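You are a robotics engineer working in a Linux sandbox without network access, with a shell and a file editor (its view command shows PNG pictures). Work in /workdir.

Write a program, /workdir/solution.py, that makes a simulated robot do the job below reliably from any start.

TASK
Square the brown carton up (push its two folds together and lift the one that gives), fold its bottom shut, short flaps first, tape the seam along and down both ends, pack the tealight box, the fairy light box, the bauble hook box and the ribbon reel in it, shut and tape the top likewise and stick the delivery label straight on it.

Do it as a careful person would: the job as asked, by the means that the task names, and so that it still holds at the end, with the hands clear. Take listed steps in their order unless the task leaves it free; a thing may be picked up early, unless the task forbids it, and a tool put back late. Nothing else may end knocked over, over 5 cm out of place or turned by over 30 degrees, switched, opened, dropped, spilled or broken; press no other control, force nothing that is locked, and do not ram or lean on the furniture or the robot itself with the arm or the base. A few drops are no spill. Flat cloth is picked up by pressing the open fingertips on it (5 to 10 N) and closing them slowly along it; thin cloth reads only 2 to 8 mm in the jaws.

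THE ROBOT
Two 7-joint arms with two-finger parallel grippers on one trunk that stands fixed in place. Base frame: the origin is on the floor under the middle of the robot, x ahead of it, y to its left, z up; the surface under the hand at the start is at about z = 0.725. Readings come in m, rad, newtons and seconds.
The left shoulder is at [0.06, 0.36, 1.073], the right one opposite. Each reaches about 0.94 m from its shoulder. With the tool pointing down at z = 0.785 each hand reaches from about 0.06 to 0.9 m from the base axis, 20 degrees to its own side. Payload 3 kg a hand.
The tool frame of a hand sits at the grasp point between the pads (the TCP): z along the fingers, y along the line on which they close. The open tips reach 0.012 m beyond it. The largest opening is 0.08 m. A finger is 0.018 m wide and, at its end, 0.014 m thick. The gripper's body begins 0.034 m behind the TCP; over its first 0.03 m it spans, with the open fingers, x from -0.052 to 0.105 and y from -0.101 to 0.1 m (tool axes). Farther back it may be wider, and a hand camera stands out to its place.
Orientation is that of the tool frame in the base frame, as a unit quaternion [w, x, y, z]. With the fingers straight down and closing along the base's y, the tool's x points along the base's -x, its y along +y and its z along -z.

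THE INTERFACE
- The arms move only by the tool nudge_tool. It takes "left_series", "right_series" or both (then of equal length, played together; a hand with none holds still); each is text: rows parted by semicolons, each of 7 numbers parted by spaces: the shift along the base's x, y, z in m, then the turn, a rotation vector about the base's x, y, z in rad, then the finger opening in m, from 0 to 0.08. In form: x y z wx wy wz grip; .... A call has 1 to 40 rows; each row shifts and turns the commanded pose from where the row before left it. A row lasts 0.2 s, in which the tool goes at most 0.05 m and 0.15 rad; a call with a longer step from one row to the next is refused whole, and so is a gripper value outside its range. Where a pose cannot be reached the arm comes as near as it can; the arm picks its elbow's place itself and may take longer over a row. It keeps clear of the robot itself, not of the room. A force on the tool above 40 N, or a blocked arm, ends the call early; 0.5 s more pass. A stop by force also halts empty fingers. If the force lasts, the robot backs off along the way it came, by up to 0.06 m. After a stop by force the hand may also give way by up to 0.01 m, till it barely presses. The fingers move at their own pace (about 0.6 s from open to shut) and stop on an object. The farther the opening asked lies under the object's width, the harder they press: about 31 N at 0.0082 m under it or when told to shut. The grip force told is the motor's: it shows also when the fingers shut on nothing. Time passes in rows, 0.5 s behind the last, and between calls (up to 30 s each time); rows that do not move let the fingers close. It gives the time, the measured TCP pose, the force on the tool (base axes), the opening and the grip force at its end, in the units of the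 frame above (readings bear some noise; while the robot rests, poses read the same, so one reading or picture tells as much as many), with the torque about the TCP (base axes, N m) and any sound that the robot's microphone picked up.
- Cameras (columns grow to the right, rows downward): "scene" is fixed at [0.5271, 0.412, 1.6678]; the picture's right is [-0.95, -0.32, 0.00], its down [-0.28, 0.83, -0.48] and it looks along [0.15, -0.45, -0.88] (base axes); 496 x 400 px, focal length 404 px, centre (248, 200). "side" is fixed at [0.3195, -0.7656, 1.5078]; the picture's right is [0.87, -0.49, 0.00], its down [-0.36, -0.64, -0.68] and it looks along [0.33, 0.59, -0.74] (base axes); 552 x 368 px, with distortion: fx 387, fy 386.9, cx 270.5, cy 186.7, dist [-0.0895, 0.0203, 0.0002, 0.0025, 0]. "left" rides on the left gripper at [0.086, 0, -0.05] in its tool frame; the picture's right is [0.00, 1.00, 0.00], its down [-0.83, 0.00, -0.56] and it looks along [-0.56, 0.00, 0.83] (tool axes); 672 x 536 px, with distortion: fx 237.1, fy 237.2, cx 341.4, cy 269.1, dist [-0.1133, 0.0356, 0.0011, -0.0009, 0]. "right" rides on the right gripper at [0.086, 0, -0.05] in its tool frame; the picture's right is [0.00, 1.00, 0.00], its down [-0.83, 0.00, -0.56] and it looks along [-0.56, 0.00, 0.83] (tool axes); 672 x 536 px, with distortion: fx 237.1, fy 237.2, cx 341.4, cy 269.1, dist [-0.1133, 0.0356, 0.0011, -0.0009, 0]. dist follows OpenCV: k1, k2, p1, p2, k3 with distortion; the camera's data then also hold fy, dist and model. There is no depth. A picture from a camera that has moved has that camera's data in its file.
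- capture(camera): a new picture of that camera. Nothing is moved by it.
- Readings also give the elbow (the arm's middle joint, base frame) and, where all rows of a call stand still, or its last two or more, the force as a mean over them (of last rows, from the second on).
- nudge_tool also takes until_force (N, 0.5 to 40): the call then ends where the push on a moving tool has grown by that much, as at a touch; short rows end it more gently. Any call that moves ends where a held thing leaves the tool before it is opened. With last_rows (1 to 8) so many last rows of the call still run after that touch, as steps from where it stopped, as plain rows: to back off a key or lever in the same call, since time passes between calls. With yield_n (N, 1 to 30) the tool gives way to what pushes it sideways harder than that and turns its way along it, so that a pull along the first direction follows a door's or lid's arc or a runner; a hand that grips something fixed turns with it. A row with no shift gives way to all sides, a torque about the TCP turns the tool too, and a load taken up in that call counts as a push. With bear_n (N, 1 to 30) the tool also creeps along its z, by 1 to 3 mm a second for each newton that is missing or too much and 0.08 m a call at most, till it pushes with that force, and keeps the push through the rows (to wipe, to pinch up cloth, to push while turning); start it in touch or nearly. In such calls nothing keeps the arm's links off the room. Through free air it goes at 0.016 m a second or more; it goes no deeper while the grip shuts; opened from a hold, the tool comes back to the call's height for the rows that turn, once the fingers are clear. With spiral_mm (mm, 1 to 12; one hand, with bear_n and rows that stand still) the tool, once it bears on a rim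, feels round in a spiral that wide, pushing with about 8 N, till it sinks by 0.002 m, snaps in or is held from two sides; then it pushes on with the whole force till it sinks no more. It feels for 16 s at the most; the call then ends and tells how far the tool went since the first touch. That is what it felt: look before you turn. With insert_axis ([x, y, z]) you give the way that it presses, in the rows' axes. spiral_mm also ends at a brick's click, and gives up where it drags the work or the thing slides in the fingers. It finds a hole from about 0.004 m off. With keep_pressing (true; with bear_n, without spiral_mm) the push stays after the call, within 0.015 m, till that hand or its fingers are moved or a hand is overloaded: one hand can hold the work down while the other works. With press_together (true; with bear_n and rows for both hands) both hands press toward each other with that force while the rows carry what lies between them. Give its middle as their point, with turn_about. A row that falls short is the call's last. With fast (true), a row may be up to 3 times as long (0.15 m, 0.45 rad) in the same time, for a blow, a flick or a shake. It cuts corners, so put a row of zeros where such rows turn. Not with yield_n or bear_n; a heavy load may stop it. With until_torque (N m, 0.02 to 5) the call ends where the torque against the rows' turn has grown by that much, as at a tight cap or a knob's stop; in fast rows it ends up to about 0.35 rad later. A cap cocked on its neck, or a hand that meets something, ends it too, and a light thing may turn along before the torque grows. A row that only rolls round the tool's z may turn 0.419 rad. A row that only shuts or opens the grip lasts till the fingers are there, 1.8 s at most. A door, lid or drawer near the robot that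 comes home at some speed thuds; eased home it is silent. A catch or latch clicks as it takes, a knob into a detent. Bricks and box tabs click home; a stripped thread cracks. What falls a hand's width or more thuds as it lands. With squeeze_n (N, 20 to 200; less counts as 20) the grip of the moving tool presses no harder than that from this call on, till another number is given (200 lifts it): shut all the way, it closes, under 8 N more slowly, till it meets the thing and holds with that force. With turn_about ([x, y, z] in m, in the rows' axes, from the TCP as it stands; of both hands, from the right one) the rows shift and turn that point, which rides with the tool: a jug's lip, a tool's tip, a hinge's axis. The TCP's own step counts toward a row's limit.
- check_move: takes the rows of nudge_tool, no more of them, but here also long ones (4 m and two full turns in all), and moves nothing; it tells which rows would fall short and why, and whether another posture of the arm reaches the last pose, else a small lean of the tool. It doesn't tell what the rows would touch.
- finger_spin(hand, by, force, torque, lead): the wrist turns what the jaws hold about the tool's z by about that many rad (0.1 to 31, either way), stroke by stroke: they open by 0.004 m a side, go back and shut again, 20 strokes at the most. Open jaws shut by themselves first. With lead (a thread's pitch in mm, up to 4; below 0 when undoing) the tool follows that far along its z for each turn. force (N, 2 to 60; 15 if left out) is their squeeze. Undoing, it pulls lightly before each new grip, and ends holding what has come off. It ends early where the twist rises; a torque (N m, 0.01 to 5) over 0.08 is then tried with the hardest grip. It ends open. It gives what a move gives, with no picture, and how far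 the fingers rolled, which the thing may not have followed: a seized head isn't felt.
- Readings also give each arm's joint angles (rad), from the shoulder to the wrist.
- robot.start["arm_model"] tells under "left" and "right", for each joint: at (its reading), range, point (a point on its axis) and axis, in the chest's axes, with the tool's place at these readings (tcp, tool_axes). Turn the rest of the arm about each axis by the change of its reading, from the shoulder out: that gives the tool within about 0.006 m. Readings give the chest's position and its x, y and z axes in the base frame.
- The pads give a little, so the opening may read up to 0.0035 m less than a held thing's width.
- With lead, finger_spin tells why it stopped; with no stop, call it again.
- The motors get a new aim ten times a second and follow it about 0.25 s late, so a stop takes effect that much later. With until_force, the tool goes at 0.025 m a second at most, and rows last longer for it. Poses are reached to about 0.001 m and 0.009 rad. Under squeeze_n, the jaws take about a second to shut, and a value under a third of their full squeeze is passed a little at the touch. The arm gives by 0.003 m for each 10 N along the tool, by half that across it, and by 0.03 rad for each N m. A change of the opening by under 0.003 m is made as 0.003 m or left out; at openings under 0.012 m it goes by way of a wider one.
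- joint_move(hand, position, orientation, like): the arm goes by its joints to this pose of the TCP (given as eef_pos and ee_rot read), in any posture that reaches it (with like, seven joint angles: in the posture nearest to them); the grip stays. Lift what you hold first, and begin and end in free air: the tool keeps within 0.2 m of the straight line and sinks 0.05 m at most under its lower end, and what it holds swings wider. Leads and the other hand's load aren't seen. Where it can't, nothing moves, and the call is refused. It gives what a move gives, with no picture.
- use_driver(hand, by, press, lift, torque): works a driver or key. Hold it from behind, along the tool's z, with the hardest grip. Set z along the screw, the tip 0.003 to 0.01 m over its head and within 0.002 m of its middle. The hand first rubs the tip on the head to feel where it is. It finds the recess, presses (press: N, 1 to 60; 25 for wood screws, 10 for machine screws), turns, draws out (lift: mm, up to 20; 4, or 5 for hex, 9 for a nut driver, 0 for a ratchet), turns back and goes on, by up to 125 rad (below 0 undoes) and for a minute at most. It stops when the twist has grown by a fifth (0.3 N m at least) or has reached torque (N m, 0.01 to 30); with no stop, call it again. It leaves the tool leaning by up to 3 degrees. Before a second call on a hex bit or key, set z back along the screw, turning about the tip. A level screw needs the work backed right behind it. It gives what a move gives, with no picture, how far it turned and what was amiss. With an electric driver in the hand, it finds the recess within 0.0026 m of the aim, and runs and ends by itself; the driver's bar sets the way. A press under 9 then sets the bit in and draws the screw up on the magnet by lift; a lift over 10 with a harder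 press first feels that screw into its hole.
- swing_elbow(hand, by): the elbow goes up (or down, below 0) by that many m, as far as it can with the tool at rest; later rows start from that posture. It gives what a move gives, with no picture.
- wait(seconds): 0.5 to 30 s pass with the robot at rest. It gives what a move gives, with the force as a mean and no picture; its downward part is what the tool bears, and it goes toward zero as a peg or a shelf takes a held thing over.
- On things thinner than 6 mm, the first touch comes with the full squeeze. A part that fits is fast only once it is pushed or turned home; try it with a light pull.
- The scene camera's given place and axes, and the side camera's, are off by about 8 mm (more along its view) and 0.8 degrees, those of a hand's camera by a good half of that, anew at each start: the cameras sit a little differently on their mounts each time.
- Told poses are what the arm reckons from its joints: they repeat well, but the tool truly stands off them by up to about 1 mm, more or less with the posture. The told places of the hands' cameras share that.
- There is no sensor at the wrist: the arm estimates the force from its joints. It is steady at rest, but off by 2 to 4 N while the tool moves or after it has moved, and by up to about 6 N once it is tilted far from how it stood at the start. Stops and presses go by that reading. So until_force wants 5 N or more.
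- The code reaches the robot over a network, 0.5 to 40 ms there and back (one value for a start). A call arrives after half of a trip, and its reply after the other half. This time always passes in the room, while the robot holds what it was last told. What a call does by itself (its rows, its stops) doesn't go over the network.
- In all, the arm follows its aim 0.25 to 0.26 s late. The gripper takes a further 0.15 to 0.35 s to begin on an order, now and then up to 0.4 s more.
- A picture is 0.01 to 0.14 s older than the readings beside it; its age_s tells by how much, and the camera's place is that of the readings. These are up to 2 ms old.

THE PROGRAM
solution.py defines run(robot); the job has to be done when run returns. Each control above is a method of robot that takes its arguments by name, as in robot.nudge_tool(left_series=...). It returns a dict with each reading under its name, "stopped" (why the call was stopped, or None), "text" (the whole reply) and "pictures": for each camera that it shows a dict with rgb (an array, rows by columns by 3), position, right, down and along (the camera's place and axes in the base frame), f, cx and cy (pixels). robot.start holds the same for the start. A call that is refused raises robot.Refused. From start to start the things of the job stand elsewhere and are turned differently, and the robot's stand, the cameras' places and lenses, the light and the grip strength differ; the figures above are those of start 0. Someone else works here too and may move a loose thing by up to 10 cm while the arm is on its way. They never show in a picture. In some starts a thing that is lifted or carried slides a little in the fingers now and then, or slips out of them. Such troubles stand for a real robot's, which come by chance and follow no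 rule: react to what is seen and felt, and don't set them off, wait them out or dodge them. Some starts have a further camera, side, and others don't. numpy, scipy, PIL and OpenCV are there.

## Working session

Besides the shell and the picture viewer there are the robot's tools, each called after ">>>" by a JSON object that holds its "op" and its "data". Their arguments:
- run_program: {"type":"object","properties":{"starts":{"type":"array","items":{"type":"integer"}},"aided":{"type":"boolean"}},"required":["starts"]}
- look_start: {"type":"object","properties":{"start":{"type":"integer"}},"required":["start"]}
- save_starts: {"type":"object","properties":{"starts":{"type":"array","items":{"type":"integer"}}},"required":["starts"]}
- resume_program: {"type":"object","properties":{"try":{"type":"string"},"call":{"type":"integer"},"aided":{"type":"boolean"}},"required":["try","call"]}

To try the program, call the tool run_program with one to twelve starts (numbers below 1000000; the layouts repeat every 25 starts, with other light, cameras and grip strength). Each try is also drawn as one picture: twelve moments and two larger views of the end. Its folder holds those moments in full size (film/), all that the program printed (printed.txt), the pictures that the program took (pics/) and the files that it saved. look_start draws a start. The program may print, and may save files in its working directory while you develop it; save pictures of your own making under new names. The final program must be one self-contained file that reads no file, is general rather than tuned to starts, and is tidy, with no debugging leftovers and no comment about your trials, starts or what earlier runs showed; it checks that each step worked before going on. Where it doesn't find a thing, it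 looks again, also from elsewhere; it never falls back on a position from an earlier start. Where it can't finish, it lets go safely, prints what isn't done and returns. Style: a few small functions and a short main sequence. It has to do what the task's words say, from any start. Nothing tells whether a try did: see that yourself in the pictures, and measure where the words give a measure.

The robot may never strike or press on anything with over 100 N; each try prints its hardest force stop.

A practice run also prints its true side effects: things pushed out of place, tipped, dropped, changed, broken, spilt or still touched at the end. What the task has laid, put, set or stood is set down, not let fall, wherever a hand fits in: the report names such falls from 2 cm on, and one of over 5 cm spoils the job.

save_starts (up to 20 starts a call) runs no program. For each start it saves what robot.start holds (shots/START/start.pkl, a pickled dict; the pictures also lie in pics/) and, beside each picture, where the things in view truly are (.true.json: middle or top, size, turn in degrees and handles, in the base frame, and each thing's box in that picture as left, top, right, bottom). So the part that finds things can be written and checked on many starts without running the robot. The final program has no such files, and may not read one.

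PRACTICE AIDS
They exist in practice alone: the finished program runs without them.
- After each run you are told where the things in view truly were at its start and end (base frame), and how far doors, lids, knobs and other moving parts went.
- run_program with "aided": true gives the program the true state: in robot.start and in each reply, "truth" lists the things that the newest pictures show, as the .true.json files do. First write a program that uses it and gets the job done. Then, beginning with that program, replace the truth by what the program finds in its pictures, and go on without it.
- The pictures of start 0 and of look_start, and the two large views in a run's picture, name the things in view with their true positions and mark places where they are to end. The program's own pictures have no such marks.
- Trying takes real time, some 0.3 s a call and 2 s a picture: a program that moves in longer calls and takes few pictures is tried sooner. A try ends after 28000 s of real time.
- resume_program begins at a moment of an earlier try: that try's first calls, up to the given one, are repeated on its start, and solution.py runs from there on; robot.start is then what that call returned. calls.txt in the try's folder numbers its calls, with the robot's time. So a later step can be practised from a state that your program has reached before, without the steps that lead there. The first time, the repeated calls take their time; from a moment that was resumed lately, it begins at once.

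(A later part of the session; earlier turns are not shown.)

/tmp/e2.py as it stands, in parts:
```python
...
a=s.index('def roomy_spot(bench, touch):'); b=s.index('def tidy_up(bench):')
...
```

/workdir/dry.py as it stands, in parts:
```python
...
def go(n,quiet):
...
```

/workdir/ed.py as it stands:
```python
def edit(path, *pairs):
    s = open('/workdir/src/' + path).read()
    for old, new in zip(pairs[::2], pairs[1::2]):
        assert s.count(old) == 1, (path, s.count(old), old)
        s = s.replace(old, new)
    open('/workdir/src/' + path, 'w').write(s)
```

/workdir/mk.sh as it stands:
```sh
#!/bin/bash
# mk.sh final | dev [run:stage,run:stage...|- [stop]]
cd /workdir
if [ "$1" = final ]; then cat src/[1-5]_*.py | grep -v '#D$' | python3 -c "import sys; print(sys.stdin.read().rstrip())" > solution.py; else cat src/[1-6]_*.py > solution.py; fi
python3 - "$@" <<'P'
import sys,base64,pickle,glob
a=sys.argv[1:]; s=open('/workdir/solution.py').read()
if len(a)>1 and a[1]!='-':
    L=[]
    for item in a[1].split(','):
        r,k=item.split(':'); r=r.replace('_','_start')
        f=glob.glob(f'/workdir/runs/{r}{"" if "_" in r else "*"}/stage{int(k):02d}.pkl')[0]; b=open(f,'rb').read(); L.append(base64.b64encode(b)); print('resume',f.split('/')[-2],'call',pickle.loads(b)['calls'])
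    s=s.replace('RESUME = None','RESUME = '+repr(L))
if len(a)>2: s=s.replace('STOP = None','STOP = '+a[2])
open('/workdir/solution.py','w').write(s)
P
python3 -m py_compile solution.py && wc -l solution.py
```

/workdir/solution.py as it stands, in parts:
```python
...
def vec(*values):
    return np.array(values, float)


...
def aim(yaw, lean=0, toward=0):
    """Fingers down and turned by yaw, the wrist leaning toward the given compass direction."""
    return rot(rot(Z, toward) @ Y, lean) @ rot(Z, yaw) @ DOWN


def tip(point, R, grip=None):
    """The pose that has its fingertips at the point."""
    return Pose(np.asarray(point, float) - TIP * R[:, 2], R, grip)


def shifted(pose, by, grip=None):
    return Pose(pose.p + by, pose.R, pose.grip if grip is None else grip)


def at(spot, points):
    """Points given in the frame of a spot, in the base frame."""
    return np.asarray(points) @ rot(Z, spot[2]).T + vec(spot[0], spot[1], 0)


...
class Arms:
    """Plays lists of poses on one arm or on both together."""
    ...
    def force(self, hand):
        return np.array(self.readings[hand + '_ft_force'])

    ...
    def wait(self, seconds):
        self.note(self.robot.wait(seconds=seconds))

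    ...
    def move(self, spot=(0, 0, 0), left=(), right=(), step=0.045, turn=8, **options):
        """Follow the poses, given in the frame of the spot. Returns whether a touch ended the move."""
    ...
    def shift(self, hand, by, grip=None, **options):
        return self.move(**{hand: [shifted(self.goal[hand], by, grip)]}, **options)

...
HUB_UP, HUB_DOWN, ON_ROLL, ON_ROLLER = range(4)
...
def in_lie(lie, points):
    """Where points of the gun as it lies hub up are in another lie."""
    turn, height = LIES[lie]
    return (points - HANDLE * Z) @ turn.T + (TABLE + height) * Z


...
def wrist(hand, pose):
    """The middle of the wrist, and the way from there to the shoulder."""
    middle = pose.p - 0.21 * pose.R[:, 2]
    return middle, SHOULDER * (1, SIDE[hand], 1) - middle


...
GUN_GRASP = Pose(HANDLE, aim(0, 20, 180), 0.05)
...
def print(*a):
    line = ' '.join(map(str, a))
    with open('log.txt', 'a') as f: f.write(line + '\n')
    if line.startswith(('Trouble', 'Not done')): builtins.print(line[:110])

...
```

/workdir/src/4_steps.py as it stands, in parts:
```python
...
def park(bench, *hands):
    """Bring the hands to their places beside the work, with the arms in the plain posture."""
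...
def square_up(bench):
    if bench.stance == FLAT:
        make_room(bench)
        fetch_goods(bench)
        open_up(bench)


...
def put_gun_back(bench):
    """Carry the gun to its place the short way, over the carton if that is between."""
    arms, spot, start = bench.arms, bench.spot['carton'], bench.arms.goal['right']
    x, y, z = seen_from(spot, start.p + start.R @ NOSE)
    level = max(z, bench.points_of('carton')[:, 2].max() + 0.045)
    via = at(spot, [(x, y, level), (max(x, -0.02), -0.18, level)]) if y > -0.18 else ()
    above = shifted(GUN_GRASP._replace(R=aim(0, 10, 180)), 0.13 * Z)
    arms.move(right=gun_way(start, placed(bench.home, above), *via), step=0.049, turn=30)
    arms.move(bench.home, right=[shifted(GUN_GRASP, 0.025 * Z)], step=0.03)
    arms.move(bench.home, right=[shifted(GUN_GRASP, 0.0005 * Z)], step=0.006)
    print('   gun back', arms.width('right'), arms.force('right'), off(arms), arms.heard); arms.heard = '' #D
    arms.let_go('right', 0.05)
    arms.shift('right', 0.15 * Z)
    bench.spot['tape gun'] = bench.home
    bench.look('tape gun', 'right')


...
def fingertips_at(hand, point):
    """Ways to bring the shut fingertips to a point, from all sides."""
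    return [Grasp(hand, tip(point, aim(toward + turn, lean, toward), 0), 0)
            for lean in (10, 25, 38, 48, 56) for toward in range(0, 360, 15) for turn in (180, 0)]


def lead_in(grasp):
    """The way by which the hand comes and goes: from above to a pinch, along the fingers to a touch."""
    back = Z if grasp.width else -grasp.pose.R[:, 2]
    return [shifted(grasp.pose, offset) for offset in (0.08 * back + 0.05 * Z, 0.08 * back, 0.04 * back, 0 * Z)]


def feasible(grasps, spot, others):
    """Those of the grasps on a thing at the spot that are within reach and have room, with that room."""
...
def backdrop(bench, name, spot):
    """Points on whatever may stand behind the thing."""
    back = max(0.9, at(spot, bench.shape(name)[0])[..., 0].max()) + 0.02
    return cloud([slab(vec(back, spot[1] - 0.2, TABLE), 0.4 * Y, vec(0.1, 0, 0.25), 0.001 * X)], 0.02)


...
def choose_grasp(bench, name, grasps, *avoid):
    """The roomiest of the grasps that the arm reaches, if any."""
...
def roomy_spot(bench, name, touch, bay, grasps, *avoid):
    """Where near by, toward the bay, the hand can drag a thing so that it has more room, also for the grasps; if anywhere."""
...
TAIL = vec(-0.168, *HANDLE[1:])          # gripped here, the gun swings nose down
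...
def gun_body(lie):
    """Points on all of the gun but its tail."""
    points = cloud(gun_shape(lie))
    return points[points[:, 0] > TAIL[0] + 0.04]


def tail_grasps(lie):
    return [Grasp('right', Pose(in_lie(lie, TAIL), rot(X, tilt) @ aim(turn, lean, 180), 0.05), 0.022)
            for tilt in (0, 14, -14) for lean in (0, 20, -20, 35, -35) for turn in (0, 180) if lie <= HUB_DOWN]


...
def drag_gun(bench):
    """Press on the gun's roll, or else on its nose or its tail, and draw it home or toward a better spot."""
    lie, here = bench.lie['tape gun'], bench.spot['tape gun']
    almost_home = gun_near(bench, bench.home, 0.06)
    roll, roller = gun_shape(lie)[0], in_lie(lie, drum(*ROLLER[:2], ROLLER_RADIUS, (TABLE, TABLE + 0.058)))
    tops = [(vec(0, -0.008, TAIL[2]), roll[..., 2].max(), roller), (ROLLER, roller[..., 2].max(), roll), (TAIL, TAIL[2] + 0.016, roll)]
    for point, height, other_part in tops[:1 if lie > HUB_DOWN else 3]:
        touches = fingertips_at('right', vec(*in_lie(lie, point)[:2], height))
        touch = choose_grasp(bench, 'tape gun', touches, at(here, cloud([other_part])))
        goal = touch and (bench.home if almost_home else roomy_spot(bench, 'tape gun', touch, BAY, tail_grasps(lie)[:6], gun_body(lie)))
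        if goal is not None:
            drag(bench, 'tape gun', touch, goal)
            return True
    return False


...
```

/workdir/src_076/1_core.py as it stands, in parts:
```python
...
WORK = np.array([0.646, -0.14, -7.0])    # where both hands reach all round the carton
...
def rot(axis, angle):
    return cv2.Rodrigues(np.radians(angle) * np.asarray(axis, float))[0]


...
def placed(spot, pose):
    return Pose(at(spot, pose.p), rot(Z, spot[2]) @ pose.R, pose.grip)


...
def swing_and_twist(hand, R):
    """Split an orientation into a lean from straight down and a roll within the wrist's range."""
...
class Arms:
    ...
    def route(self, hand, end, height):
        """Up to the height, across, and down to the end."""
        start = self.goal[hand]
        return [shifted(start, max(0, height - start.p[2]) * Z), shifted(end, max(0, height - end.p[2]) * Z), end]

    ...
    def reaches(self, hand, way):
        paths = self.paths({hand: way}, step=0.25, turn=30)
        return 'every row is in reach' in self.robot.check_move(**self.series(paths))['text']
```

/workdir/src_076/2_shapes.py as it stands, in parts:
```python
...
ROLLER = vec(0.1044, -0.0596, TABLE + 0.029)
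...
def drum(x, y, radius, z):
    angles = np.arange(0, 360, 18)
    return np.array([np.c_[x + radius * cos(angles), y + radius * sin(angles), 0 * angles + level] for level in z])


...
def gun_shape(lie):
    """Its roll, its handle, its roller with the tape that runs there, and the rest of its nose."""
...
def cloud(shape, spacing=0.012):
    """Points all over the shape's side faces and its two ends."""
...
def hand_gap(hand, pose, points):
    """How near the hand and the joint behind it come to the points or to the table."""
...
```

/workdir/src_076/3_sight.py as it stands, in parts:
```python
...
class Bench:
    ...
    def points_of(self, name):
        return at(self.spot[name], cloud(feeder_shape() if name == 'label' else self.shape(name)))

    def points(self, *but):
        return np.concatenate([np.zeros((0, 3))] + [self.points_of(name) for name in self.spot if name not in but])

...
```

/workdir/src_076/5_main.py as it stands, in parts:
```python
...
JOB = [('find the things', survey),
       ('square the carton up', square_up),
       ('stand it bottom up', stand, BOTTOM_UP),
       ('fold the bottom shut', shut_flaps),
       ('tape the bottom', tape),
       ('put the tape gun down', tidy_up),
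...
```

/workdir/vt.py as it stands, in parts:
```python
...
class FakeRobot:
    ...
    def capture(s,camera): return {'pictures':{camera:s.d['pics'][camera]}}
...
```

```bash
cd /workdir; ls runs/076_start182 | head -20; grep -n "67[0-9]\.\|68[0-9]\." runs/076_start182/calls.txt | cut -c1-400 | head -20; sed -n '172,215p' runs/076_start182/log.txt | cut -c1-200
```

```text
calls.txt
film
film.png
log.txt
look001_survey.pkl
look002_survey.pkl
look003_survey.pkl
look004_survey.pkl
look005_survey.pkl
look006_survey.pkl
look007_survey.pkl
look008_survey.pkl
look009_slide_flat_approach.pkl
look010_make_room_slide_flat.pkl
look011_open_up_approach.pkl
look012_open_up_approach.pkl
look013_inspect_carton_approach.pkl
look014_inspect_carton_approach.pkl
look015_roll_over_approach.pkl
look016_roll_over_approach.pkl
319:319 670.8 s nudge_tool
320:320 672.5 s nudge_tool
321:321 674.0 s wait
322:322 674.7 s nudge_tool
323:323 675.6 s nudge_tool
324:324 677.3 s nudge_tool
325:325 680.5 s nudge_tool
326:326 684.7 s nudge_tool
327:327 686.4 s nudge_tool
328:328 687.9 s nudge_tool
329:329 689.5 s nudge_tool
   sight tape gun 8 0.75 [   0.5426   -0.6068 -149.519 ] 
   sight tape gun 8 1.18 [ 0.7564 -0.4853 28.8203] 
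   sight tape gun 8 0.23 [   1.1199   -0.1763 -157.0666] 
   sight tape gun 8 0.51 [ 0.7467 -0.4893 21.1327] 
   sight tape gun 8 0.17 [  1.1498  -0.2779 -43.3007] 
   sight tape gun 8 0.29 [  0.6191  -0.1289 132.851 ] 
   sight tape gun 8 0.24 [  0.6113  -0.1355 120.5385] 
   sight tape gun 8 0.18 [  0.5999  -0.1307 120.4073] 
   sight tape gun 8 0.27 [  0.6243  -0.1323 120.3173] 
   sight tape gun 8 1.18 [ 0.7564 -0.4853 28.8203] 
   sight label 8 1.83 [ 0.8778 -0.5944  0.0035] 
   sight carton 2 1.72 [ 0.6406 -0.1385 -8.2386] [-0. 90. 90. 90. 90.]
   taped [1. 1. 1.] [80, 80]
== 14 stick the label on call 389 t=798.6
   sight label 1 1.83 [ 0.8783 -0.5957  0.1804] 
   slope 33 [ 0.87830185 -0.59573822  0.18036779]
   sight label 1 0.05 [ 0.8783 -0.5962  0.2353] 
   sight carton 1 1.64 [ 0.6395 -0.1385 -8.4317] [-0. 90. 90. 90. 90.]
   pinned [-0.8  0.9  9.4]
   untangle right [0.962, 0.602, -1.422, 1.862, 0.641, 1.251, -0.658]
   sight carton 2 1.48 [ 0.6405 -0.1386 -8.5534] [-0. 90. 90. 90. 90.]
   sight label 2 1.64 [ 0.6259 -0.1043 -8.6406] 
   dab [-2.4 -1.4  8.5]
   dab [-1.  -1.8 10.3]
   dab [-3.5 -1.5 10.1]
   sight carton 2 1.43 [ 0.6403 -0.139  -8.386 ] [ 0. 90. 90. 90. 90.]
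   sight label 2 1.58 [ 0.6261 -0.1036 -8.623 ] 
   label skew -0.23702615890505285
== 15 put the tape gun back call 433 t=879.4
   sight tape gun 1 1.28 [ 0.7543 -0.4852 29.7042] 
   sight tape gun 1 1.06 [ 0.7551 -0.4848 30.1218] 
   picked tape gun 0.022 0.022
   hanging 0.022 [ 0.1 -0.4 -3.5] [-0.03, -0.09, -0.07]
   laid 0.022 [ 1.7 -0.4  1.1] [0.08, 0.15, 0.03] heard: thud
   sight carton 8 1.29 [ 0.6403 -0.1391 -8.7133] [-0. 90. 90. 90. 90.]
   sight carton 8 0.48 [ 0.6532 -0.135  -7.0822] [2. 0. 0. 0. 0.]
   sight carton 8 1.29 [ 0.6403 -0.1391 -8.7133] [-0. 90. 90. 90. 90.]
   sight tape gun 8 1.73 [ 0.7532 -0.3904 -0.6037] 
   sight tape gun 8 0.82 [ 0.7535 -0.4402 -0.0588] 
   sight tape gun 8 0.42 [ 0.742  -0.3854 11.5335] 
   sight tape gun 8 0.41 [ 0.7441 -0.4006  7.6548] 
   sight tape gun 8 0.24 [  0.7095  -0.2477 112.638 ] 
   sight tape gun 8 0.44 [  0.6139  -0.1385 127.8124] 
   sight tape gun 8 0.29 [  0.6148  -0.1327 128.7602] 
```

```bash
cd /workdir
cat src/[1-5]_*.py > solution.py; cat >> solution.py <<'E'


def run(robot):
    import pickle
    np.set_printoptions(suppress=True, precision=4, linewidth=200)
    robot.start = robot.wait(seconds=0.5) if 'left_eef_pos' not in robot.start else robot.start
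    arms = Arms(robot)
    arms.goal['right'] = arms.goal['right']._replace(grip=0)
    arms.held['right'] = ('tape gun', GUN_GRASP)
    def show(tag):
        r = arms.readings
        print(tag, r['right_eef_pos'], r['right_ft_force'], r['right_moment'], r['right_width'], r['right_joint angles'], r['right_elbow'])
    def pics():
        for c in ('right', 'scene', 'side', 'left'):
            try:
                r = robot.capture(camera=c)
                print(c, [(t['name'], {k: v for k, v in t.items() if k not in ('name', 'box')}) for t in r.get('truth') or [] if 'gun' in t['name']])
            except robot.Refused: pass
    show('start'); pics()
    for k in range(9):
        try: arms.shift('right', -0.003 * Z)
        except Trouble as e: print(e); break
        show(k)
        if abs(arms.force('right')[2]) > 25: break
    pics()
E
python3 -m py_compile solution.py
```

```text
(no output)
```

>>> {"op": "resume_program", "data": {"try": "076_start182", "call": 319, "aided": true}}

```text
start 182: the program ran to its end; ended at 675 s after 14 calls; force stops 0; side effects: order carton front top is still touched; order gun is still touched; picture: runs/077_start182/film.png
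truly, at the start (base frame, m): brown carton middle [0.693, -0.047, 0.727], turned -70.0 degrees; tealight box middle [0.677, 0.342, 0.743], turned 114.0 degrees; brown carton inside top [0.651, -0.062, 0.803], turned -70.0 degrees; fairy light box middle [0.749, 0.154, 0.745], turned -110.0 degrees; bauble hook box middle [0.631, 0.132, 0.737], turned -94.0 degrees; ribbon reel middle [0.909, 0.226, 0.74], turned -49.0 degrees; delivery label middle [0.878, -0.595, 0.8], turned -90.0 degrees; brown carton back bottom flap middle [0.659, -0.218, 0.736], turned to 0.0 degrees (shut 90.0, open 0.0); brown carton right bottom flap middle [0.675, -0.25, 0.729], turned to -0.0 degrees (shut 90.0, open 0.0); brown carton front bottom flap middle [0.609, -0.077, 0.727], turned to 0.0 degrees (shut 90.0, open 0.0); brown carton left bottom flap middle [0.601, -0.043, 0.733], turned to 0.0 degrees (shut 90.0, open 0.0); brown carton left wall middle [0.681, -0.014, 0.733], turned to 2.0 degrees (shut 90.0, open 0.0); brown carton left top flap middle [0.761, 0.014, 0.733], turned to 0.0 degrees (shut 90.0, open 0.0); brown carton back wall middle [0.743, -0.188, 0.736], turned to 178.0 degrees (shut 90.0, open 0.0); brown carton front top flap middle [0.776, -0.017, 0.727], turned to 0.0 degrees (shut 90.0, open 0.0)
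truly, at the end (base frame, m): brown carton middle [0.651, -0.062, 0.777], turned -8.0 degrees; delivery label middle [0.878, -0.595, 0.8], turned -90.0 degrees; brown carton front top flap middle [0.646, -0.1, 0.828], turned to 90.3 degrees (shut 90.0, open 0.0); red tape gun middle [0.772, -0.428, 0.754], turned -4.0 degrees; brown carton back top flap middle [0.634, -0.176, 0.828], turned to 90.0 degrees (shut 90.0, open 0.0); brown carton left top flap middle [0.567, -0.128, 0.824], turned to 90.0 degrees (shut 90.0, open 0.0); brown carton right wall middle [0.751, -0.154, 0.777], turned to 89.9 degrees (shut 90.0, open 0.0); brown carton back wall middle [0.629, -0.214, 0.778], turned to 90.1 degrees (shut 90.0, open 0.0); brown carton left wall middle [0.529, -0.122, 0.777], turned to 89.9 degrees (shut 90.0, open 0.0); label feeder middle [0.904, -0.595, 0.762], turned -90.0 degrees; carton leaflet middle [1.124, -0.063, 0.858], turned -84.0 degrees
truly, parts that move: brown carton back bottom flap turns from 90 (shut) to 0 (open) degrees: 0 at the start, -100.7 to 90.3 on the way, 90 at the end; brown carton right bottom flap turns from 90 (shut) to 0 (open) degrees: -0 at the start, -0 to 103.1 on the way, 89.7 at the end; brown carton front bottom flap turns from 90 (shut) to 0 (open) degrees: 0 at the start, -99.2 to 90.4 on the way, 90 at the end; brown carton left bottom flap turns from 90 (shut) to 0 (open) degrees: 0 at the start, 0 to 105.7 on the way, 89.7 at the end; brown carton left wall turns from 90 (shut) to 0 (open) degrees: 2 at the start, 2 to 135 on the way, 89.9 at the end; brown carton left top flap turns from 90 (shut) to 0 (open) degrees: 0 at the start, -83.5 to 101.9 on the way, 90 at the end; brown carton back wall turns from 90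 (shut) to 0 (open) degrees: 178 at the start, 45 to 178 on the way, 90.1 at the end; brown carton front top flap turns from 90 (shut) to 0 (open) degrees: 0 at the start, -98.1 to 90.3 on the way, 90.3 at the end
66, -0.4439, 0.7801] [3.0, -1.6, 2.9] [0.17, 0.41, 0.0] 0.0216 [-2.438, -1.051, 2.279, 1.812, 1.482, 0.595, -0.963] [0.3299, -0.2129, 1.184]
right [('red tape gun', {'centre': [0.773, -0.428, 0.754], 'size': [0.307, 0.125, 0.058], 'yaw': -4.0, 'tilt': 0, 'foot_top_z': [0.725, 0.783], 'handles': [[0.678, -0.439, 0.754]]})]
scene [('red tape gun', {'centre': [0.773, -0.428, 0.754], 'size': [0.307, 0.125, 0.058], 'yaw': -4.0, 'tilt': 0, 'foot_top_z': [0.725, 0.783], 'handles': [[0.678, -0.439, 0.754]]})]
side [('red tape gun', {'centre': [0.773, -0.428, 0.754], 'size': [0.307, 0.125, 0.058], 'yaw': -4.0, 'tilt': 0, 'foot_top_z': [0.725, 0.783], 'handles': [[0.678, -0.439, 0.754]]})]
left [('red tape gun', {'centre': [0.773, -0.428, 0.754], 'size': [0.307, 0.125, 0.058], 'yaw': -4.0, 'tilt': 0, 'foot_top_z': [0.725, 0.783], 'handles': [[0.678, -0.439, 0.754]]})]
0 [0.7261, -0.4436, 0.7801] [-0.8, -1.5, 8.7] [0.22, 0.37, -0.06] 0.0216 [-2.438, -1.051, 2.278, 1.812, 1.482, 0.595, -0.963] [0.3299, -0.2129, 1.184]
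1 [0.7261, -0.4436, 0.7801] [-2.4, -1.0, 14.4] [0.22, 0.37, -0.07] 0.0216 [-2.438, -1.051, 2.278, 1.812, 1.482, 0.595, -0.963] [0.33, -0.2131, 1.1828]
2 [0.7262, -0.4436, 0.78] [-4.2, -0.4, 20.6] [0.19, 0.41, -0.03] 0.0216 [-2.438, -1.052, 2.279, 1.812, 1.485, 0.593, -0.965] [0.33, -0.2131, 1.1828]
3 [0.7267, -0.443, 0.776] [-2.1, -0.1, 18.9] [0.25, 0.32, 0.0] 0.0218 [-2.442, -1.059, 2.285, 1.805, 1.492, 0.592, -0.965] [0.3308, -0.2131, 1.181]
4 [0.7267, -0.4431, 0.7759] [-1.9, 1.5, 24.9] [0.24, 0.45, -0.07] 0.0218 [-2.442, -1.059, 2.285, 1.805, 1.496, 0.592, -0.969] [0.331, -0.2131, 1.1798]
5 [0.7269, -0.443, 0.7752] [-5.1, 1.4, 29.4] [0.27, 0.32, -0.09] 0.0218 [-2.443, -1.063, 2.286, 1.803, 1.499, 0.588, -0.97] [0.3321, -0.213, 1.1789]
right [('red tape gun', {'centre': [0.772, -0.428, 0.754], 'size': [0.307, 0.125, 0.058], 'yaw': -4.0, 'tilt': 0, 'foot_top_z': [0.725, 0.783], 'handles': [[0.678, -0.438, 0.754]]})]
scene [('red tape gun', {'centre': [0.772, -0.428, 0.754], 'size': [0.307, 0.125, 0.058], 'yaw': -4.0, 'tilt': 0, 'foot_top_z': [0.725, 0.783], 'handles': [[0.678, -0.438, 0.754]]})]
side [('red tape gun', {'centre': [0.772, -0.428, 0.754], 'size': [0.307, 0.125, 0.058], 'yaw': -4.0, 'tilt': 0, 'foot_top_z': [0.725, 0.783], 'handles': [[0.678, -0.438, 0.754]]})]
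left [('red tape gun', {'centre': [0.772, -0.428, 0.754], 'size': [0.307, 0.125, 0.058], 'yaw': -4.0, 'tilt': 0, 'foot_top_z': [0.725, 0.783], 'handles': [[0.678, -0.438, 0.754]]})]
```

```bash
cd /workdir; cat runs/077_start182/printed.txt | cut -c1-300 | head -3; ls runs/077_start182/pics | tail -12; python3 - <<'E'
from PIL import Image
import glob
fs=sorted(glob.glob('/workdir/runs/077_start182/pics/*.png'))[-8:-4]
print(fs)
ims=[Image.open(f).convert('RGB').resize((672,536)) for f in fs]
o=Image.new('RGB',(1344,1072))
for i,m in enumerate(ims): o.paste(m,(672*(i%2),536*(i//2)))
o.save('/tmp/a.png')
E
```

```text
start [0.7266, -0.4439, 0.7801] [3.0, -1.6, 2.9] [0.17, 0.41, 0.0] 0.0216 [-2.438, -1.051, 2.279, 1.812, 1.482, 0.595, -0.963] [0.3299, -0.2129, 1.184]
right [('red tape gun', {'centre': [0.773, -0.428, 0.754], 'size': [0.307, 0.125, 0.058], 'yaw': -4.0, 'tilt': 0, 'foot_top_z': [0.725, 0.783], 'handles': [[0.678, -0.439, 0.754]]})]
scene [('red tape gun', {'centre': [0.773, -0.428, 0.754], 'size': [0.307, 0.125, 0.058], 'yaw': -4.0, 'tilt': 0, 'foot_top_z': [0.725, 0.783], 'handles': [[0.678, -0.439, 0.754]]})]
363_side.json
363_side.png
364_left.json
364_left.png
371_right.json
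371_right.png
372_scene.json
372_scene.png
373_side.json
373_side.png
374_left.json
374_left.png
['/workdir/runs/077_start182/pics/361_right.png', '/workdir/runs/077_start182/pics/362_scene.png', '/workdir/runs/077_start182/pics/363_side.png', '/workdir/runs/077_start182/pics/364_left.png']
```

View /tmp/a.png

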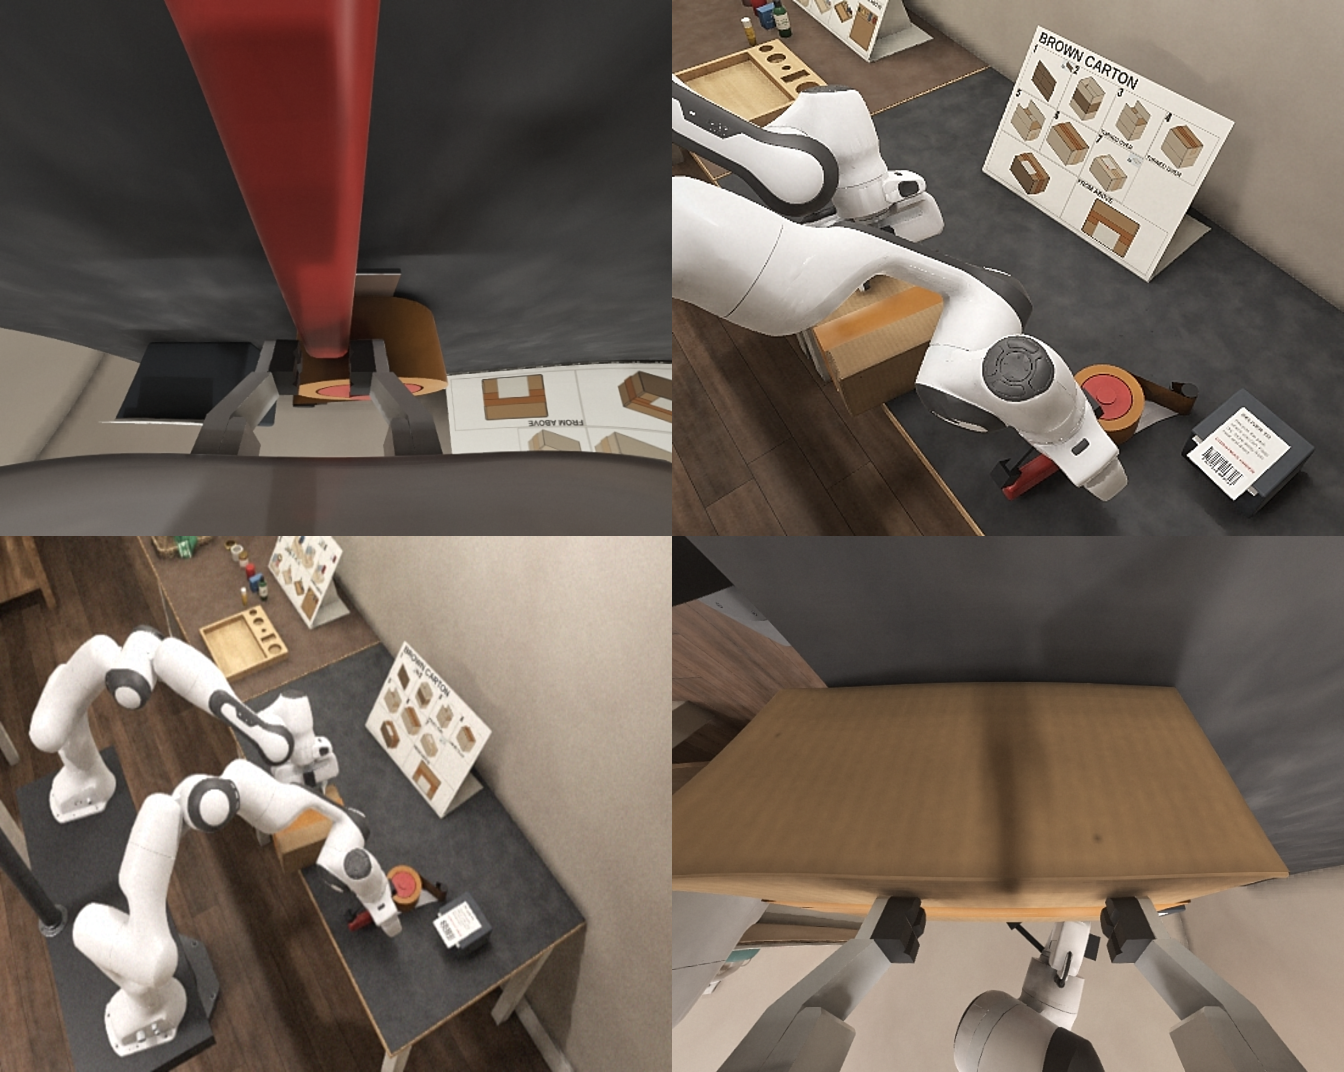

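```bash
cd /workdir; python3 - <<'E'
from ed import edit
edit('4_steps.py', """    arms.move(bench.home, right=[shifted(GUN_GRASP, 0.025 * Z)], step=0.03)
    arms.move(bench.home, right=[shifted(GUN_GRASP, 0.0005 * Z)], step=0.006)
""", """    arms.move(bench.home, right=[shifted(GUN_GRASP, 0.03 * Z)], step=0.03)
    arms.move(bench.home, right=[shifted(GUN_GRASP, 0.0005 * Z)], step=0.005, until_force=12)
""")
E
cat > /tmp/t1.py <<'E'
import sys; sys.path.insert(0,'/workdir')
import numpy as np, solution as m
np.set_printoptions(suppress=True,precision=3,linewidth=200)
here=m.vec(0.965,-0.24,-85); lie=1
for off in (0,0.02,0.03,0.04):
  toward=m.SHOULDER*(1,-1,0)-m.vec(*here[:2],0); toward/=np.linalg.norm(toward)
  p=m.at(here,m.in_lie(lie,m.vec(0,-0.008,m.TAIL[2]))); p[2]=m.TABLE+0.058; p=p+off*toward
  print(off,p,[(lean,round(0.8-np.linalg.norm(m.wrist('right',m.tip(p,m.aim(0,lean,188),0))[1]),3)) for lean in (38,48,56,65,72,80)])
print(m.at(here,m.in_lie(lie,np.array([m.TAIL,m.HANDLE,m.ROLLER]))))
E
cat src/[1-5]_*.py > solution.py; python3 /tmp/t1.py; time python3 dgun.py 12 2 tape,1,0.965,-0.24,-85 2>&1 | tail -12; grep -n "def points\b" -A14 src/3_sight.py; grep -n "def points_of" -B3 -A8 src/3_sight.py
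```

```text
0 [ 0.973 -0.239  0.783] [(38, np.float64(0.007)), (48, np.float64(0.031)), (56, np.float64(0.045)), (65, np.float64(0.054)), (72, np.float64(0.056)), (80, np.float64(0.054))]
0.02 [ 0.953 -0.242  0.783] [(38, np.float64(0.027)), (48, np.float64(0.051)), (56, np.float64(0.064)), (65, np.float64(0.073)), (72, np.float64(0.076)), (80, np.float64(0.073))]
0.03 [ 0.943 -0.243  0.783] [(38, np.float64(0.037)), (48, np.float64(0.06)), (56, np.float64(0.074)), (65, np.float64(0.083)), (72, np.float64(0.085)), (80, np.float64(0.082))]
0.04 [ 0.933 -0.245  0.783] [(38, np.float64(0.047)), (48, np.float64(0.07)), (56, np.float64(0.084)), (65, np.float64(0.093)), (72, np.float64(0.095)), (80, np.float64(0.092))]
[[ 0.976 -0.07   0.754]
 [ 0.984 -0.161  0.754]
 [ 1.033 -0.339  0.754]]
home [0. 0. 0.] 0.008
   bring bauble hook box ('right', array([ 19., -30.,   0., 212.])) [   0.72    0.18 -153.  ]
   bring fairy light box ('left', array([  17.,  -18.,    0., -136.])) None
!! hit (np.float64(0.004), 'right', 'tape gun') square_up:994/open_up:977
CASE tape,1,0.965,-0.24,-85
  slide [ 0.668  0.039 -7.   ]
  TROUBLE the tape gun cannot be reached
  s 2
start 12 done 46 calls 141 s
259:    def points(self, *but):
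260-        return np.concatenate([np.zeros((0, 3))] + [self.points_of(name) for name in self.spot if name not in but])
261-
262-    def colour(self, name):
263-        return (FALLEN_COLOURS if self.lie[name] else COLOURS)[name]
264-
265-    def marks(self, name, spot, form=None, raised=0):
266-        """The parts of the thing that show its colour, were it at the spot."""
267-        parts, colour = self.shape(name, form), self.colour(name)
268-        if colour == 'red':
269-            parts = MARKS[name]
270-        elif colour == 'white':
271-            parts = [np.array([parts[0][1] - 0.0002 * Z, parts[0][1]])]
272-        elif name == 'tape gun':
273-            parts = [*parts[:3], gun_plate(self.lie[name])]
253-    def size(self, name):
254-        return good_size(name, self.lie[name])
255-
256:    def points_of(self, name):
257-        return at(self.spot[name], cloud(feeder_shape() if name == 'label' else self.shape(name)))
258-
259-    def points(self, *but):
260-        return np.concatenate([np.zeros((0, 3))] + [self.points_of(name) for name in self.spot if name not in but])
261-
262-    def colour(self, name):
263-        return (FALLEN_COLOURS if self.lie[name] else COLOURS)[name]
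264-
real	0m8.053s
user	0m7.988s
sys	0m0.232s
```

```bash
cd /workdir; cat fake.py | head -70; cat > /tmp/t2.py <<'E'
import sys,time,numpy as np
sys.path.insert(0,'/workdir')
import dry; from dry import m
np.set_printoptions(suppress=True,precision=3,linewidth=200)
V=m.vec; G='tape gun'
def exp(b):
    m.square_up(b); b.stance=2; b.form=V(0,89,89,50,50)
    b.lie[G]=1; b.spot[G]=here=V(0.965,-0.24,-85); lie=1
    for cs in (m.WORK.copy(), V(0.66,0.04,-7)):
      b.spot['carton']=cs
      roll, roller = m.gun_shape(lie)[0], m.in_lie(lie, m.drum(*m.ROLLER[:2], m.ROLLER_RADIUS, (m.TABLE, m.TABLE + 0.058)))
      tops = [(V(0, -0.008, m.TAIL[2]), roll[..., 2].max(), roller), (m.ROLLER, roller[..., 2].max(), roll), (m.TAIL, m.TAIL[2] + 0.016, roll)]
      for point,height,other in tops:
        touches=m.fingertips_at('right',V(*m.in_lie(lie,point)[:2],height))
        others=np.concatenate([b.points(G),m.backdrop(b,G,here),m.at(here,m.cloud([other]))])
        f=list(m.feasible(touches,here,others))
        print(point,len(f),[(m.swing_and_twist('right',m.placed(here,g.pose).R).round(),round(r,3)) for g,r in f[:4]])
        t=m.choose_grasp(b,G,touches,m.at(here,m.cloud([other])))
        print('  chosen',t and m.swing_and_twist('right',m.placed(here,t.pose).R).round(), t and m.roomy_spot(b,G,t,m.BAY,m.tail_grasps(lie)[:6],m.gun_body(lie)))
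m.JOB[1:]=[('x',exp)]
dry.go(12,True)
E
python3 /tmp/t2.py 2>&1 | tail -16
```

```text
"""dry run: python3 fake.py runs/NNN  -> plays solution.py kinematically from that run's last state (state.json) or start 0"""
import sys, json, numpy as np, importlib.util
from kin import *
class Any(dict):
    def __missing__(s,k): return {'centre':[0.69,-0.18,0.85],'now':0.0,'yaw':0,'tilt':0}
class Fake:
    Refused=Exception
    def __init__(s,st):
        s.q={h:np.array(st[h]) for h in ARM}; s.cmd={h:ARM[h].fk(s.q[h]) for h in ARM}; s.g={h:0.06 for h in ARM}; s.n=0; s.start=s.read()
    def read(s):
        o={'stopped':None,'text':'','truth':[], 'time':0}
        for h in ARM:
            p,R=s.cmd[h]; x,y,z,w=Rot.from_matrix(R).as_quat()
            o.update({h+'_eef_pos':list(p),h+'_ee_rot':[w,x,y,z],h+'_ft_force':[0,0,0],h+'_moment':[0,0,0],h+'_width':s.g[h],h+'_finger_force':0,h+'_joint angles':list(s.q[h])})
        return o
    def nudge_tool(s,**k):
        s.n+=1
        for h in ARM:
            if h+'_series' not in k: continue
            w=0;m=9
            for r in k[h+'_series'].split(';'):
                v=np.array(r.split(),float); p,R=s.cmd[h]; p=p+v[:3]; R=Rot.from_rotvec(v[3:6]).as_matrix()@R; s.cmd[h]=(p,R); s.g[h]=v[6]
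                s.q[h],e=ARM[h].ik(p,R,s.q[h]); 
                if e>w: w,at=e,p
            if w>0.001: print(f'!! call {s.n} {h} short {w:.3f} at',at.round(3),s.q[h].round(2))
        return s.read()
    def wait(s,**k): return s.read()
    def capture(s,camera): return {'pictures':{camera:{'rgb':np.zeros((4,4,3),np.uint8)}},'truth':[]}
if __name__=='__main__':
    import os; os.makedirs('/tmp/fk',exist_ok=True)
    sp=importlib.util.spec_from_file_location('sol','/workdir/solution.py'); m=importlib.util.module_from_spec(sp); sp.loader.exec_module(m)
    os.chdir('/tmp/fk'); m.truth=lambda b:Any(); m.print=lambda *a,**k:None
    f=Fake({h:ARM[h].at for h in ARM})
    if len(sys.argv)>1:
        P=eval(sys.argv[1])
        for h,(p,yaw) in zip(('left','right'),P):
            R=rot(Z,yaw)@DOWN; f.q[h],_=follow(h,[(p,R)],verbose=False); f.cmd[h]=(np.array(p,float),R)
        f.start=f.read()
    m.run(f); print('dry run done',f.n,'calls')
   bring bauble hook box ('right', array([ 19., -30.,   0., 212.])) [   0.72    0.18 -153.  ]
   bring fairy light box ('left', array([  17.,  -18.,    0., -136.])) None
!! hit (np.float64(0.004), 'right', 'tape gun') square_up:994/open_up:977
[ 0.    -0.008  0.754] 0 []
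  chosen None None
[ 0.104 -0.06   0.754] 0 []
  chosen None None
[-0.168 -0.025  0.754] 0 []
  chosen None None
[ 0.    -0.008  0.754] 14 [(array([  3., -38.,   0.,   5.]), np.float64(0.004)), (array([  3., -38.,   0., 185.]), np.float64(0.004)), (array([ 13., -36.,   0.,  20.]), np.float64(0.003)), (array([ 13., -36.,   0., 200.]), np.float64(0.003))]
  chosen None None
[ 0.104 -0.06   0.754] 0 []
  chosen None None
[-0.168 -0.025  0.754] 0 []
  chosen None None
start 12 done 36 calls 109 s
```

```bash
cd /workdir; cat > /tmp/t3.py <<'E'
import sys,time,numpy as np
sys.path.insert(0,'/workdir')
import dry; from dry import m
np.set_printoptions(suppress=True,precision=3,linewidth=200)
V=m.vec; G='tape gun'
def exp(b):
    m.square_up(b); b.stance=2; b.form=V(0,89,89,50,50); m.park(b,*m.SIDE)
    b.lie[G]=1; b.spot[G]=here=V(0.965,-0.24,-85); lie=1
    b.spot['carton']=V(0.66,0.04,-7)
    roll, roller = m.gun_shape(lie)[0], m.in_lie(lie, m.drum(*m.ROLLER[:2], m.ROLLER_RADIUS, (m.TABLE, m.TABLE + 0.058)))
    for off in (0,0.035):
      point=V(*m.in_lie(lie,V(0,-0.008,0.754))[:2],roll[...,2].max())+m.rot(m.Z,-here[2])@V(-off,0,0)
      for g in m.fingertips_at('right',point):
        pose=m.placed(here,g.pose); st=m.swing_and_twist('right',pose.R)
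        slack=0.8-np.linalg.norm(m.wrist('right',pose)[1])
        if slack<0 or abs(st[0])>12 or not -215<-st[3]<95: continue
        rooms={k:round(min(m.hand_gap('right',m.placed(here,s),p) for s in m.lead_in(g)),3) for k,p in (('carton',b.points_of('carton')),('back',m.backdrop(b,G,here)),('roller',m.at(here,m.cloud([roller]))))}
        first,*way=[m.placed(here,p) for p in m.lead_in(g)]
        print(off,st.round(),round(slack,3),{k:float(v) for k,v in rooms.items()},b.arms.reaches('right',b.arms.route('right',first,0.98)+way))
m.JOB[1:]=[('x',exp)]
dry.go(12,True)
E
python3 /tmp/t3.py 2>&1 | tail -46; grep -n "def check_move" -A14 dry.py
```

```text
home [0. 0. 0.] 0.008
   bring bauble hook box ('right', array([ 19., -30.,   0., 212.])) [   0.72    0.18 -153.  ]
   bring fairy light box ('left', array([  17.,  -18.,    0., -136.])) None
!! hit (np.float64(0.004), 'right', 'tape gun') square_up:994/open_up:977
0 [  3. -38.   0.   5.] 0.006 {'carton': 0.025, 'back': 0.025, 'roller': 0.025} False
0 [  3. -38.   0. 185.] 0.006 {'carton': 0.062, 'back': 0.062, 'roller': 0.062} False
0 [ -8. -47.   0. -10.] 0.021 {'carton': 0.006, 'back': 0.006, 'roller': 0.006} False
0 [ -8. -47.   0. 170.] 0.021 {'carton': 0.048, 'back': 0.048, 'roller': 0.048} False
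0 [  4. -48.   0.   5.] 0.03 {'carton': 0.006, 'back': 0.006, 'roller': 0.006} False
0 [  4. -48.   0. 185.] 0.03 {'carton': 0.048, 'back': 0.048, 'roller': 0.048} False
0 [-10. -55.   0. -10.] 0.033 {'carton': -0.009, 'back': -0.009, 'roller': -0.009} False
0 [-10. -55.   0. 170.] 0.033 {'carton': 0.038, 'back': 0.038, 'roller': 0.038} False
0 [  5. -56.   0.   5.] 0.043 {'carton': -0.009, 'back': -0.009, 'roller': -0.009} False
0 [  5. -56.   0. 185.] 0.043 {'carton': 0.038, 'back': 0.038, 'roller': 0.038} False
0.035 [  2. -25.   0.   5.] 0.002 {'carton': 0.052, 'back': 0.052, 'roller': 0.052} False
0.035 [  2. -25.   0. 185.] 0.002 {'carton': 0.079, 'back': 0.078, 'roller': 0.079} False
0.035 [ -7. -37.   0. -10.] 0.033 {'carton': 0.025, 'back': 0.025, 'roller': 0.025} True
0.035 [ -7. -37.   0. 170.] 0.033 {'carton': 0.062, 'back': 0.062, 'roller': 0.062} True
0.035 [  3. -38.   0.   5.] 0.041 {'carton': 0.025, 'back': 0.025, 'roller': 0.025} True
0.035 [  3. -38.   0. 185.] 0.041 {'carton': 0.062, 'back': 0.062, 'roller': 0.062} True
0.035 [ -8. -47.   0. -10.] 0.055 {'carton': 0.006, 'back': 0.006, 'roller': 0.006} True
0.035 [ -8. -47.   0. 170.] 0.055 {'carton': 0.048, 'back': 0.048, 'roller': 0.048} True
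0.035 [  4. -48.   0.   5.] 0.064 {'carton': 0.006, 'back': 0.006, 'roller': 0.006} True
0.035 [  4. -48.   0. 185.] 0.064 {'carton': 0.048, 'back': 0.048, 'roller': 0.048} True
0.035 [-10. -55.   0. -10.] 0.067 {'carton': -0.009, 'back': -0.009, 'roller': -0.009} True
0.035 [-10. -55.   0. 170.] 0.067 {'carton': 0.038, 'back': 0.038, 'roller': 0.038} True
0.035 [  5. -56.   0.   5.] 0.077 {'carton': -0.009, 'back': -0.009, 'roller': -0.009} True
0.035 [  5. -56.   0. 185.] 0.077 {'carton': 0.038, 'back': 0.038, 'roller': 0.038} True
start 12 done 37 calls 112 s
66:    def check_move(s,**k):
67-        for h,rows in s.rows(k).items():
68-            p,R=s.cmd[h]; way=[]
69-            for v in rows: p=p+v[:3]; R=Rot.from_rotvec(v[3:6]).as_matrix()@R; way.append((p,R))
70-            q,w=follow(h,way,s.q[h].copy(),False)
71-            if w>0.001: return {'text':'short'}
72-        return {'text':'every row is in reach'}
73-    def joint_move(s,hand,position,orientation,like):
74-        s.cmd[hand]=(np.array(position),Rot.from_quat(orientation[1:]+orientation[:1]).as_matrix()); s.q[hand],e=ARM[hand].ik(*s.cmd[hand],np.array(like,float)); return s.read()
75-    def wait(s,seconds): s.t+=seconds; return s.read()
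76-def layout(n):
77-    T={}
78-    for f in glob.glob(f'/workdir/shots/{n}/pics/*.true.json'):
79-        for t in json.load(open(f))['things']: T[t['name']]=t
80-    return T
```

```bash
cd /workdir; python3 - <<'E'
from ed import edit
edit('4_steps.py', """    tops = [(vec(0, -0.008, TAIL[2]), roll[..., 2].max(), roller), (ROLLER, roll[..., 2].max(), roll), (TAIL, TAIL[2] + 0.016, roll)]
""".replace("(ROLLER, roll[..., 2].max(), roll)","(ROLLER, roller[..., 2].max(), roll)"), """    tops = [(in_lie(lie, vec(0, -0.008, TAIL[2])), roll[..., 2].max(), roller), (in_lie(lie, ROLLER), roller[..., 2].max(), roll),
            (in_lie(lie, TAIL), TAIL[2] + 0.016, roll), (rot(Z, -here[2]) @ (-0.04 * X), roll[..., 2].max(), roller)]
""", """    for point, height, other_part in tops[:1 if lie > HUB_DOWN else 3]:
        touches = fingertips_at('right', vec(*in_lie(lie, point)[:2], height))
""", """    for point, height, other_part in tops if lie <= HUB_DOWN else tops[:1]:
        touches = fingertips_at('right', vec(*point[:2], height))
""", '''"""Press on the gun's roll, or else on its nose or its tail, and draw it home or toward a better spot."""''',
'''"""Press on the gun's hub, or else on its nose, its tail or its roll's near rim, and draw it home or toward a better spot."""''')
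E
cat src/[1-5]_*.py > solution.py; time python3 dgun.py 12 2 tape,1,0.965,-0.24,-85 tape,0,0.965,-0.24,85 tape,0,0.97,-0.2,-100 tape,1,0.98,-0.3,-60 2>&1 | tail -32
```

```text
home [0. 0. 0.] 0.008
   bring bauble hook box ('right', array([ 19., -30.,   0., 212.])) [   0.72    0.18 -153.  ]
   bring fairy light box ('left', array([  17.,  -18.,    0., -136.])) None
!! hit (np.float64(0.004), 'right', 'tape gun') square_up:994/open_up:977
CASE tape,1,0.965,-0.24,-85
  drag tape gun right [ 29. -24.   0.  50.] [  0.965  -0.24  -85.   ] [  0.805  -0.32  -85.   ]
  drag tape gun right [10.  1. -0. 95.] [  0.805  -0.32  -85.   ] [  0.805  -0.39  -85.   ]
  slide [ 0.668  0.039 -7.   ]
  lay 1 [  1. -14.   0. -85.]
  slide [ 0.646 -0.14  -7.   ]
  s 85
CASE tape,0,0.965,-0.24,85
  drag tape gun right [ 39. -28.   0.  55.] [ 0.965 -0.24  85.   ] [ 0.805 -0.32  85.   ]
!! low (np.float64(0.01), 'right') tidy_up:1699/<genexpr>:1699/drag_gun:1674/drag:1493
!! low (np.float64(0.006), 'right') tidy_up:1699/<genexpr>:1699/drag_gun:1674/drag:1494
!! low (np.float64(0.006), 'right') tidy_up:1699/<genexpr>:1699/drag_gun:1674/drag:1495
  lay 0 [-20.   2.   0.  85.]
  s 7
CASE tape,0,0.97,-0.2,-100
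  drag tape gun right [  9. -23.   0.  20.] [   0.97   -0.2  -100.  ] [   0.84   -0.32 -100.  ]
  drag tape gun right [ -8.  -6.   0. 125.] [   0.84   -0.32 -100.  ] [   0.805   -0.39  -100.   ]
  drag tape gun right [10. -2.  0. 80.] [   0.805   -0.39  -100.   ] [   0.665   -0.46  -100.   ]
!! hit (np.float64(0.007), 'right', 'label') tidy_up:1699/<genexpr>:1699/drag_gun:1674/drag:1495
  lay 0 [ 2. 14. -0. 80.]
  s 28
CASE tape,1,0.98,-0.3,-60
  drag tape gun right [ 19. -33.   0.  30.] [  0.98  -0.3  -60.  ] [  0.875  -0.425 -60.   ]
  lay 1 [ 17.  10.  -0. -60.]
!! tidy_up:1699/<genexpr>:1699/lift_gun:1627/lay_gun:1612 right short 0.013 at [ 0.78  -0.415  1.13 ] [-0.31  0.92  0.43  0.56 -0.05  1.9   1.04]
  s 9
start 12 done 210 calls 538 s
real	2m15.459s
user	2m12.349s
sys	0m3.211s
```

```bash
cd /workdir; ./mk.sh dev; rm -rf src_078; cp -r src src_078
```

```text
1924 solution.py
```

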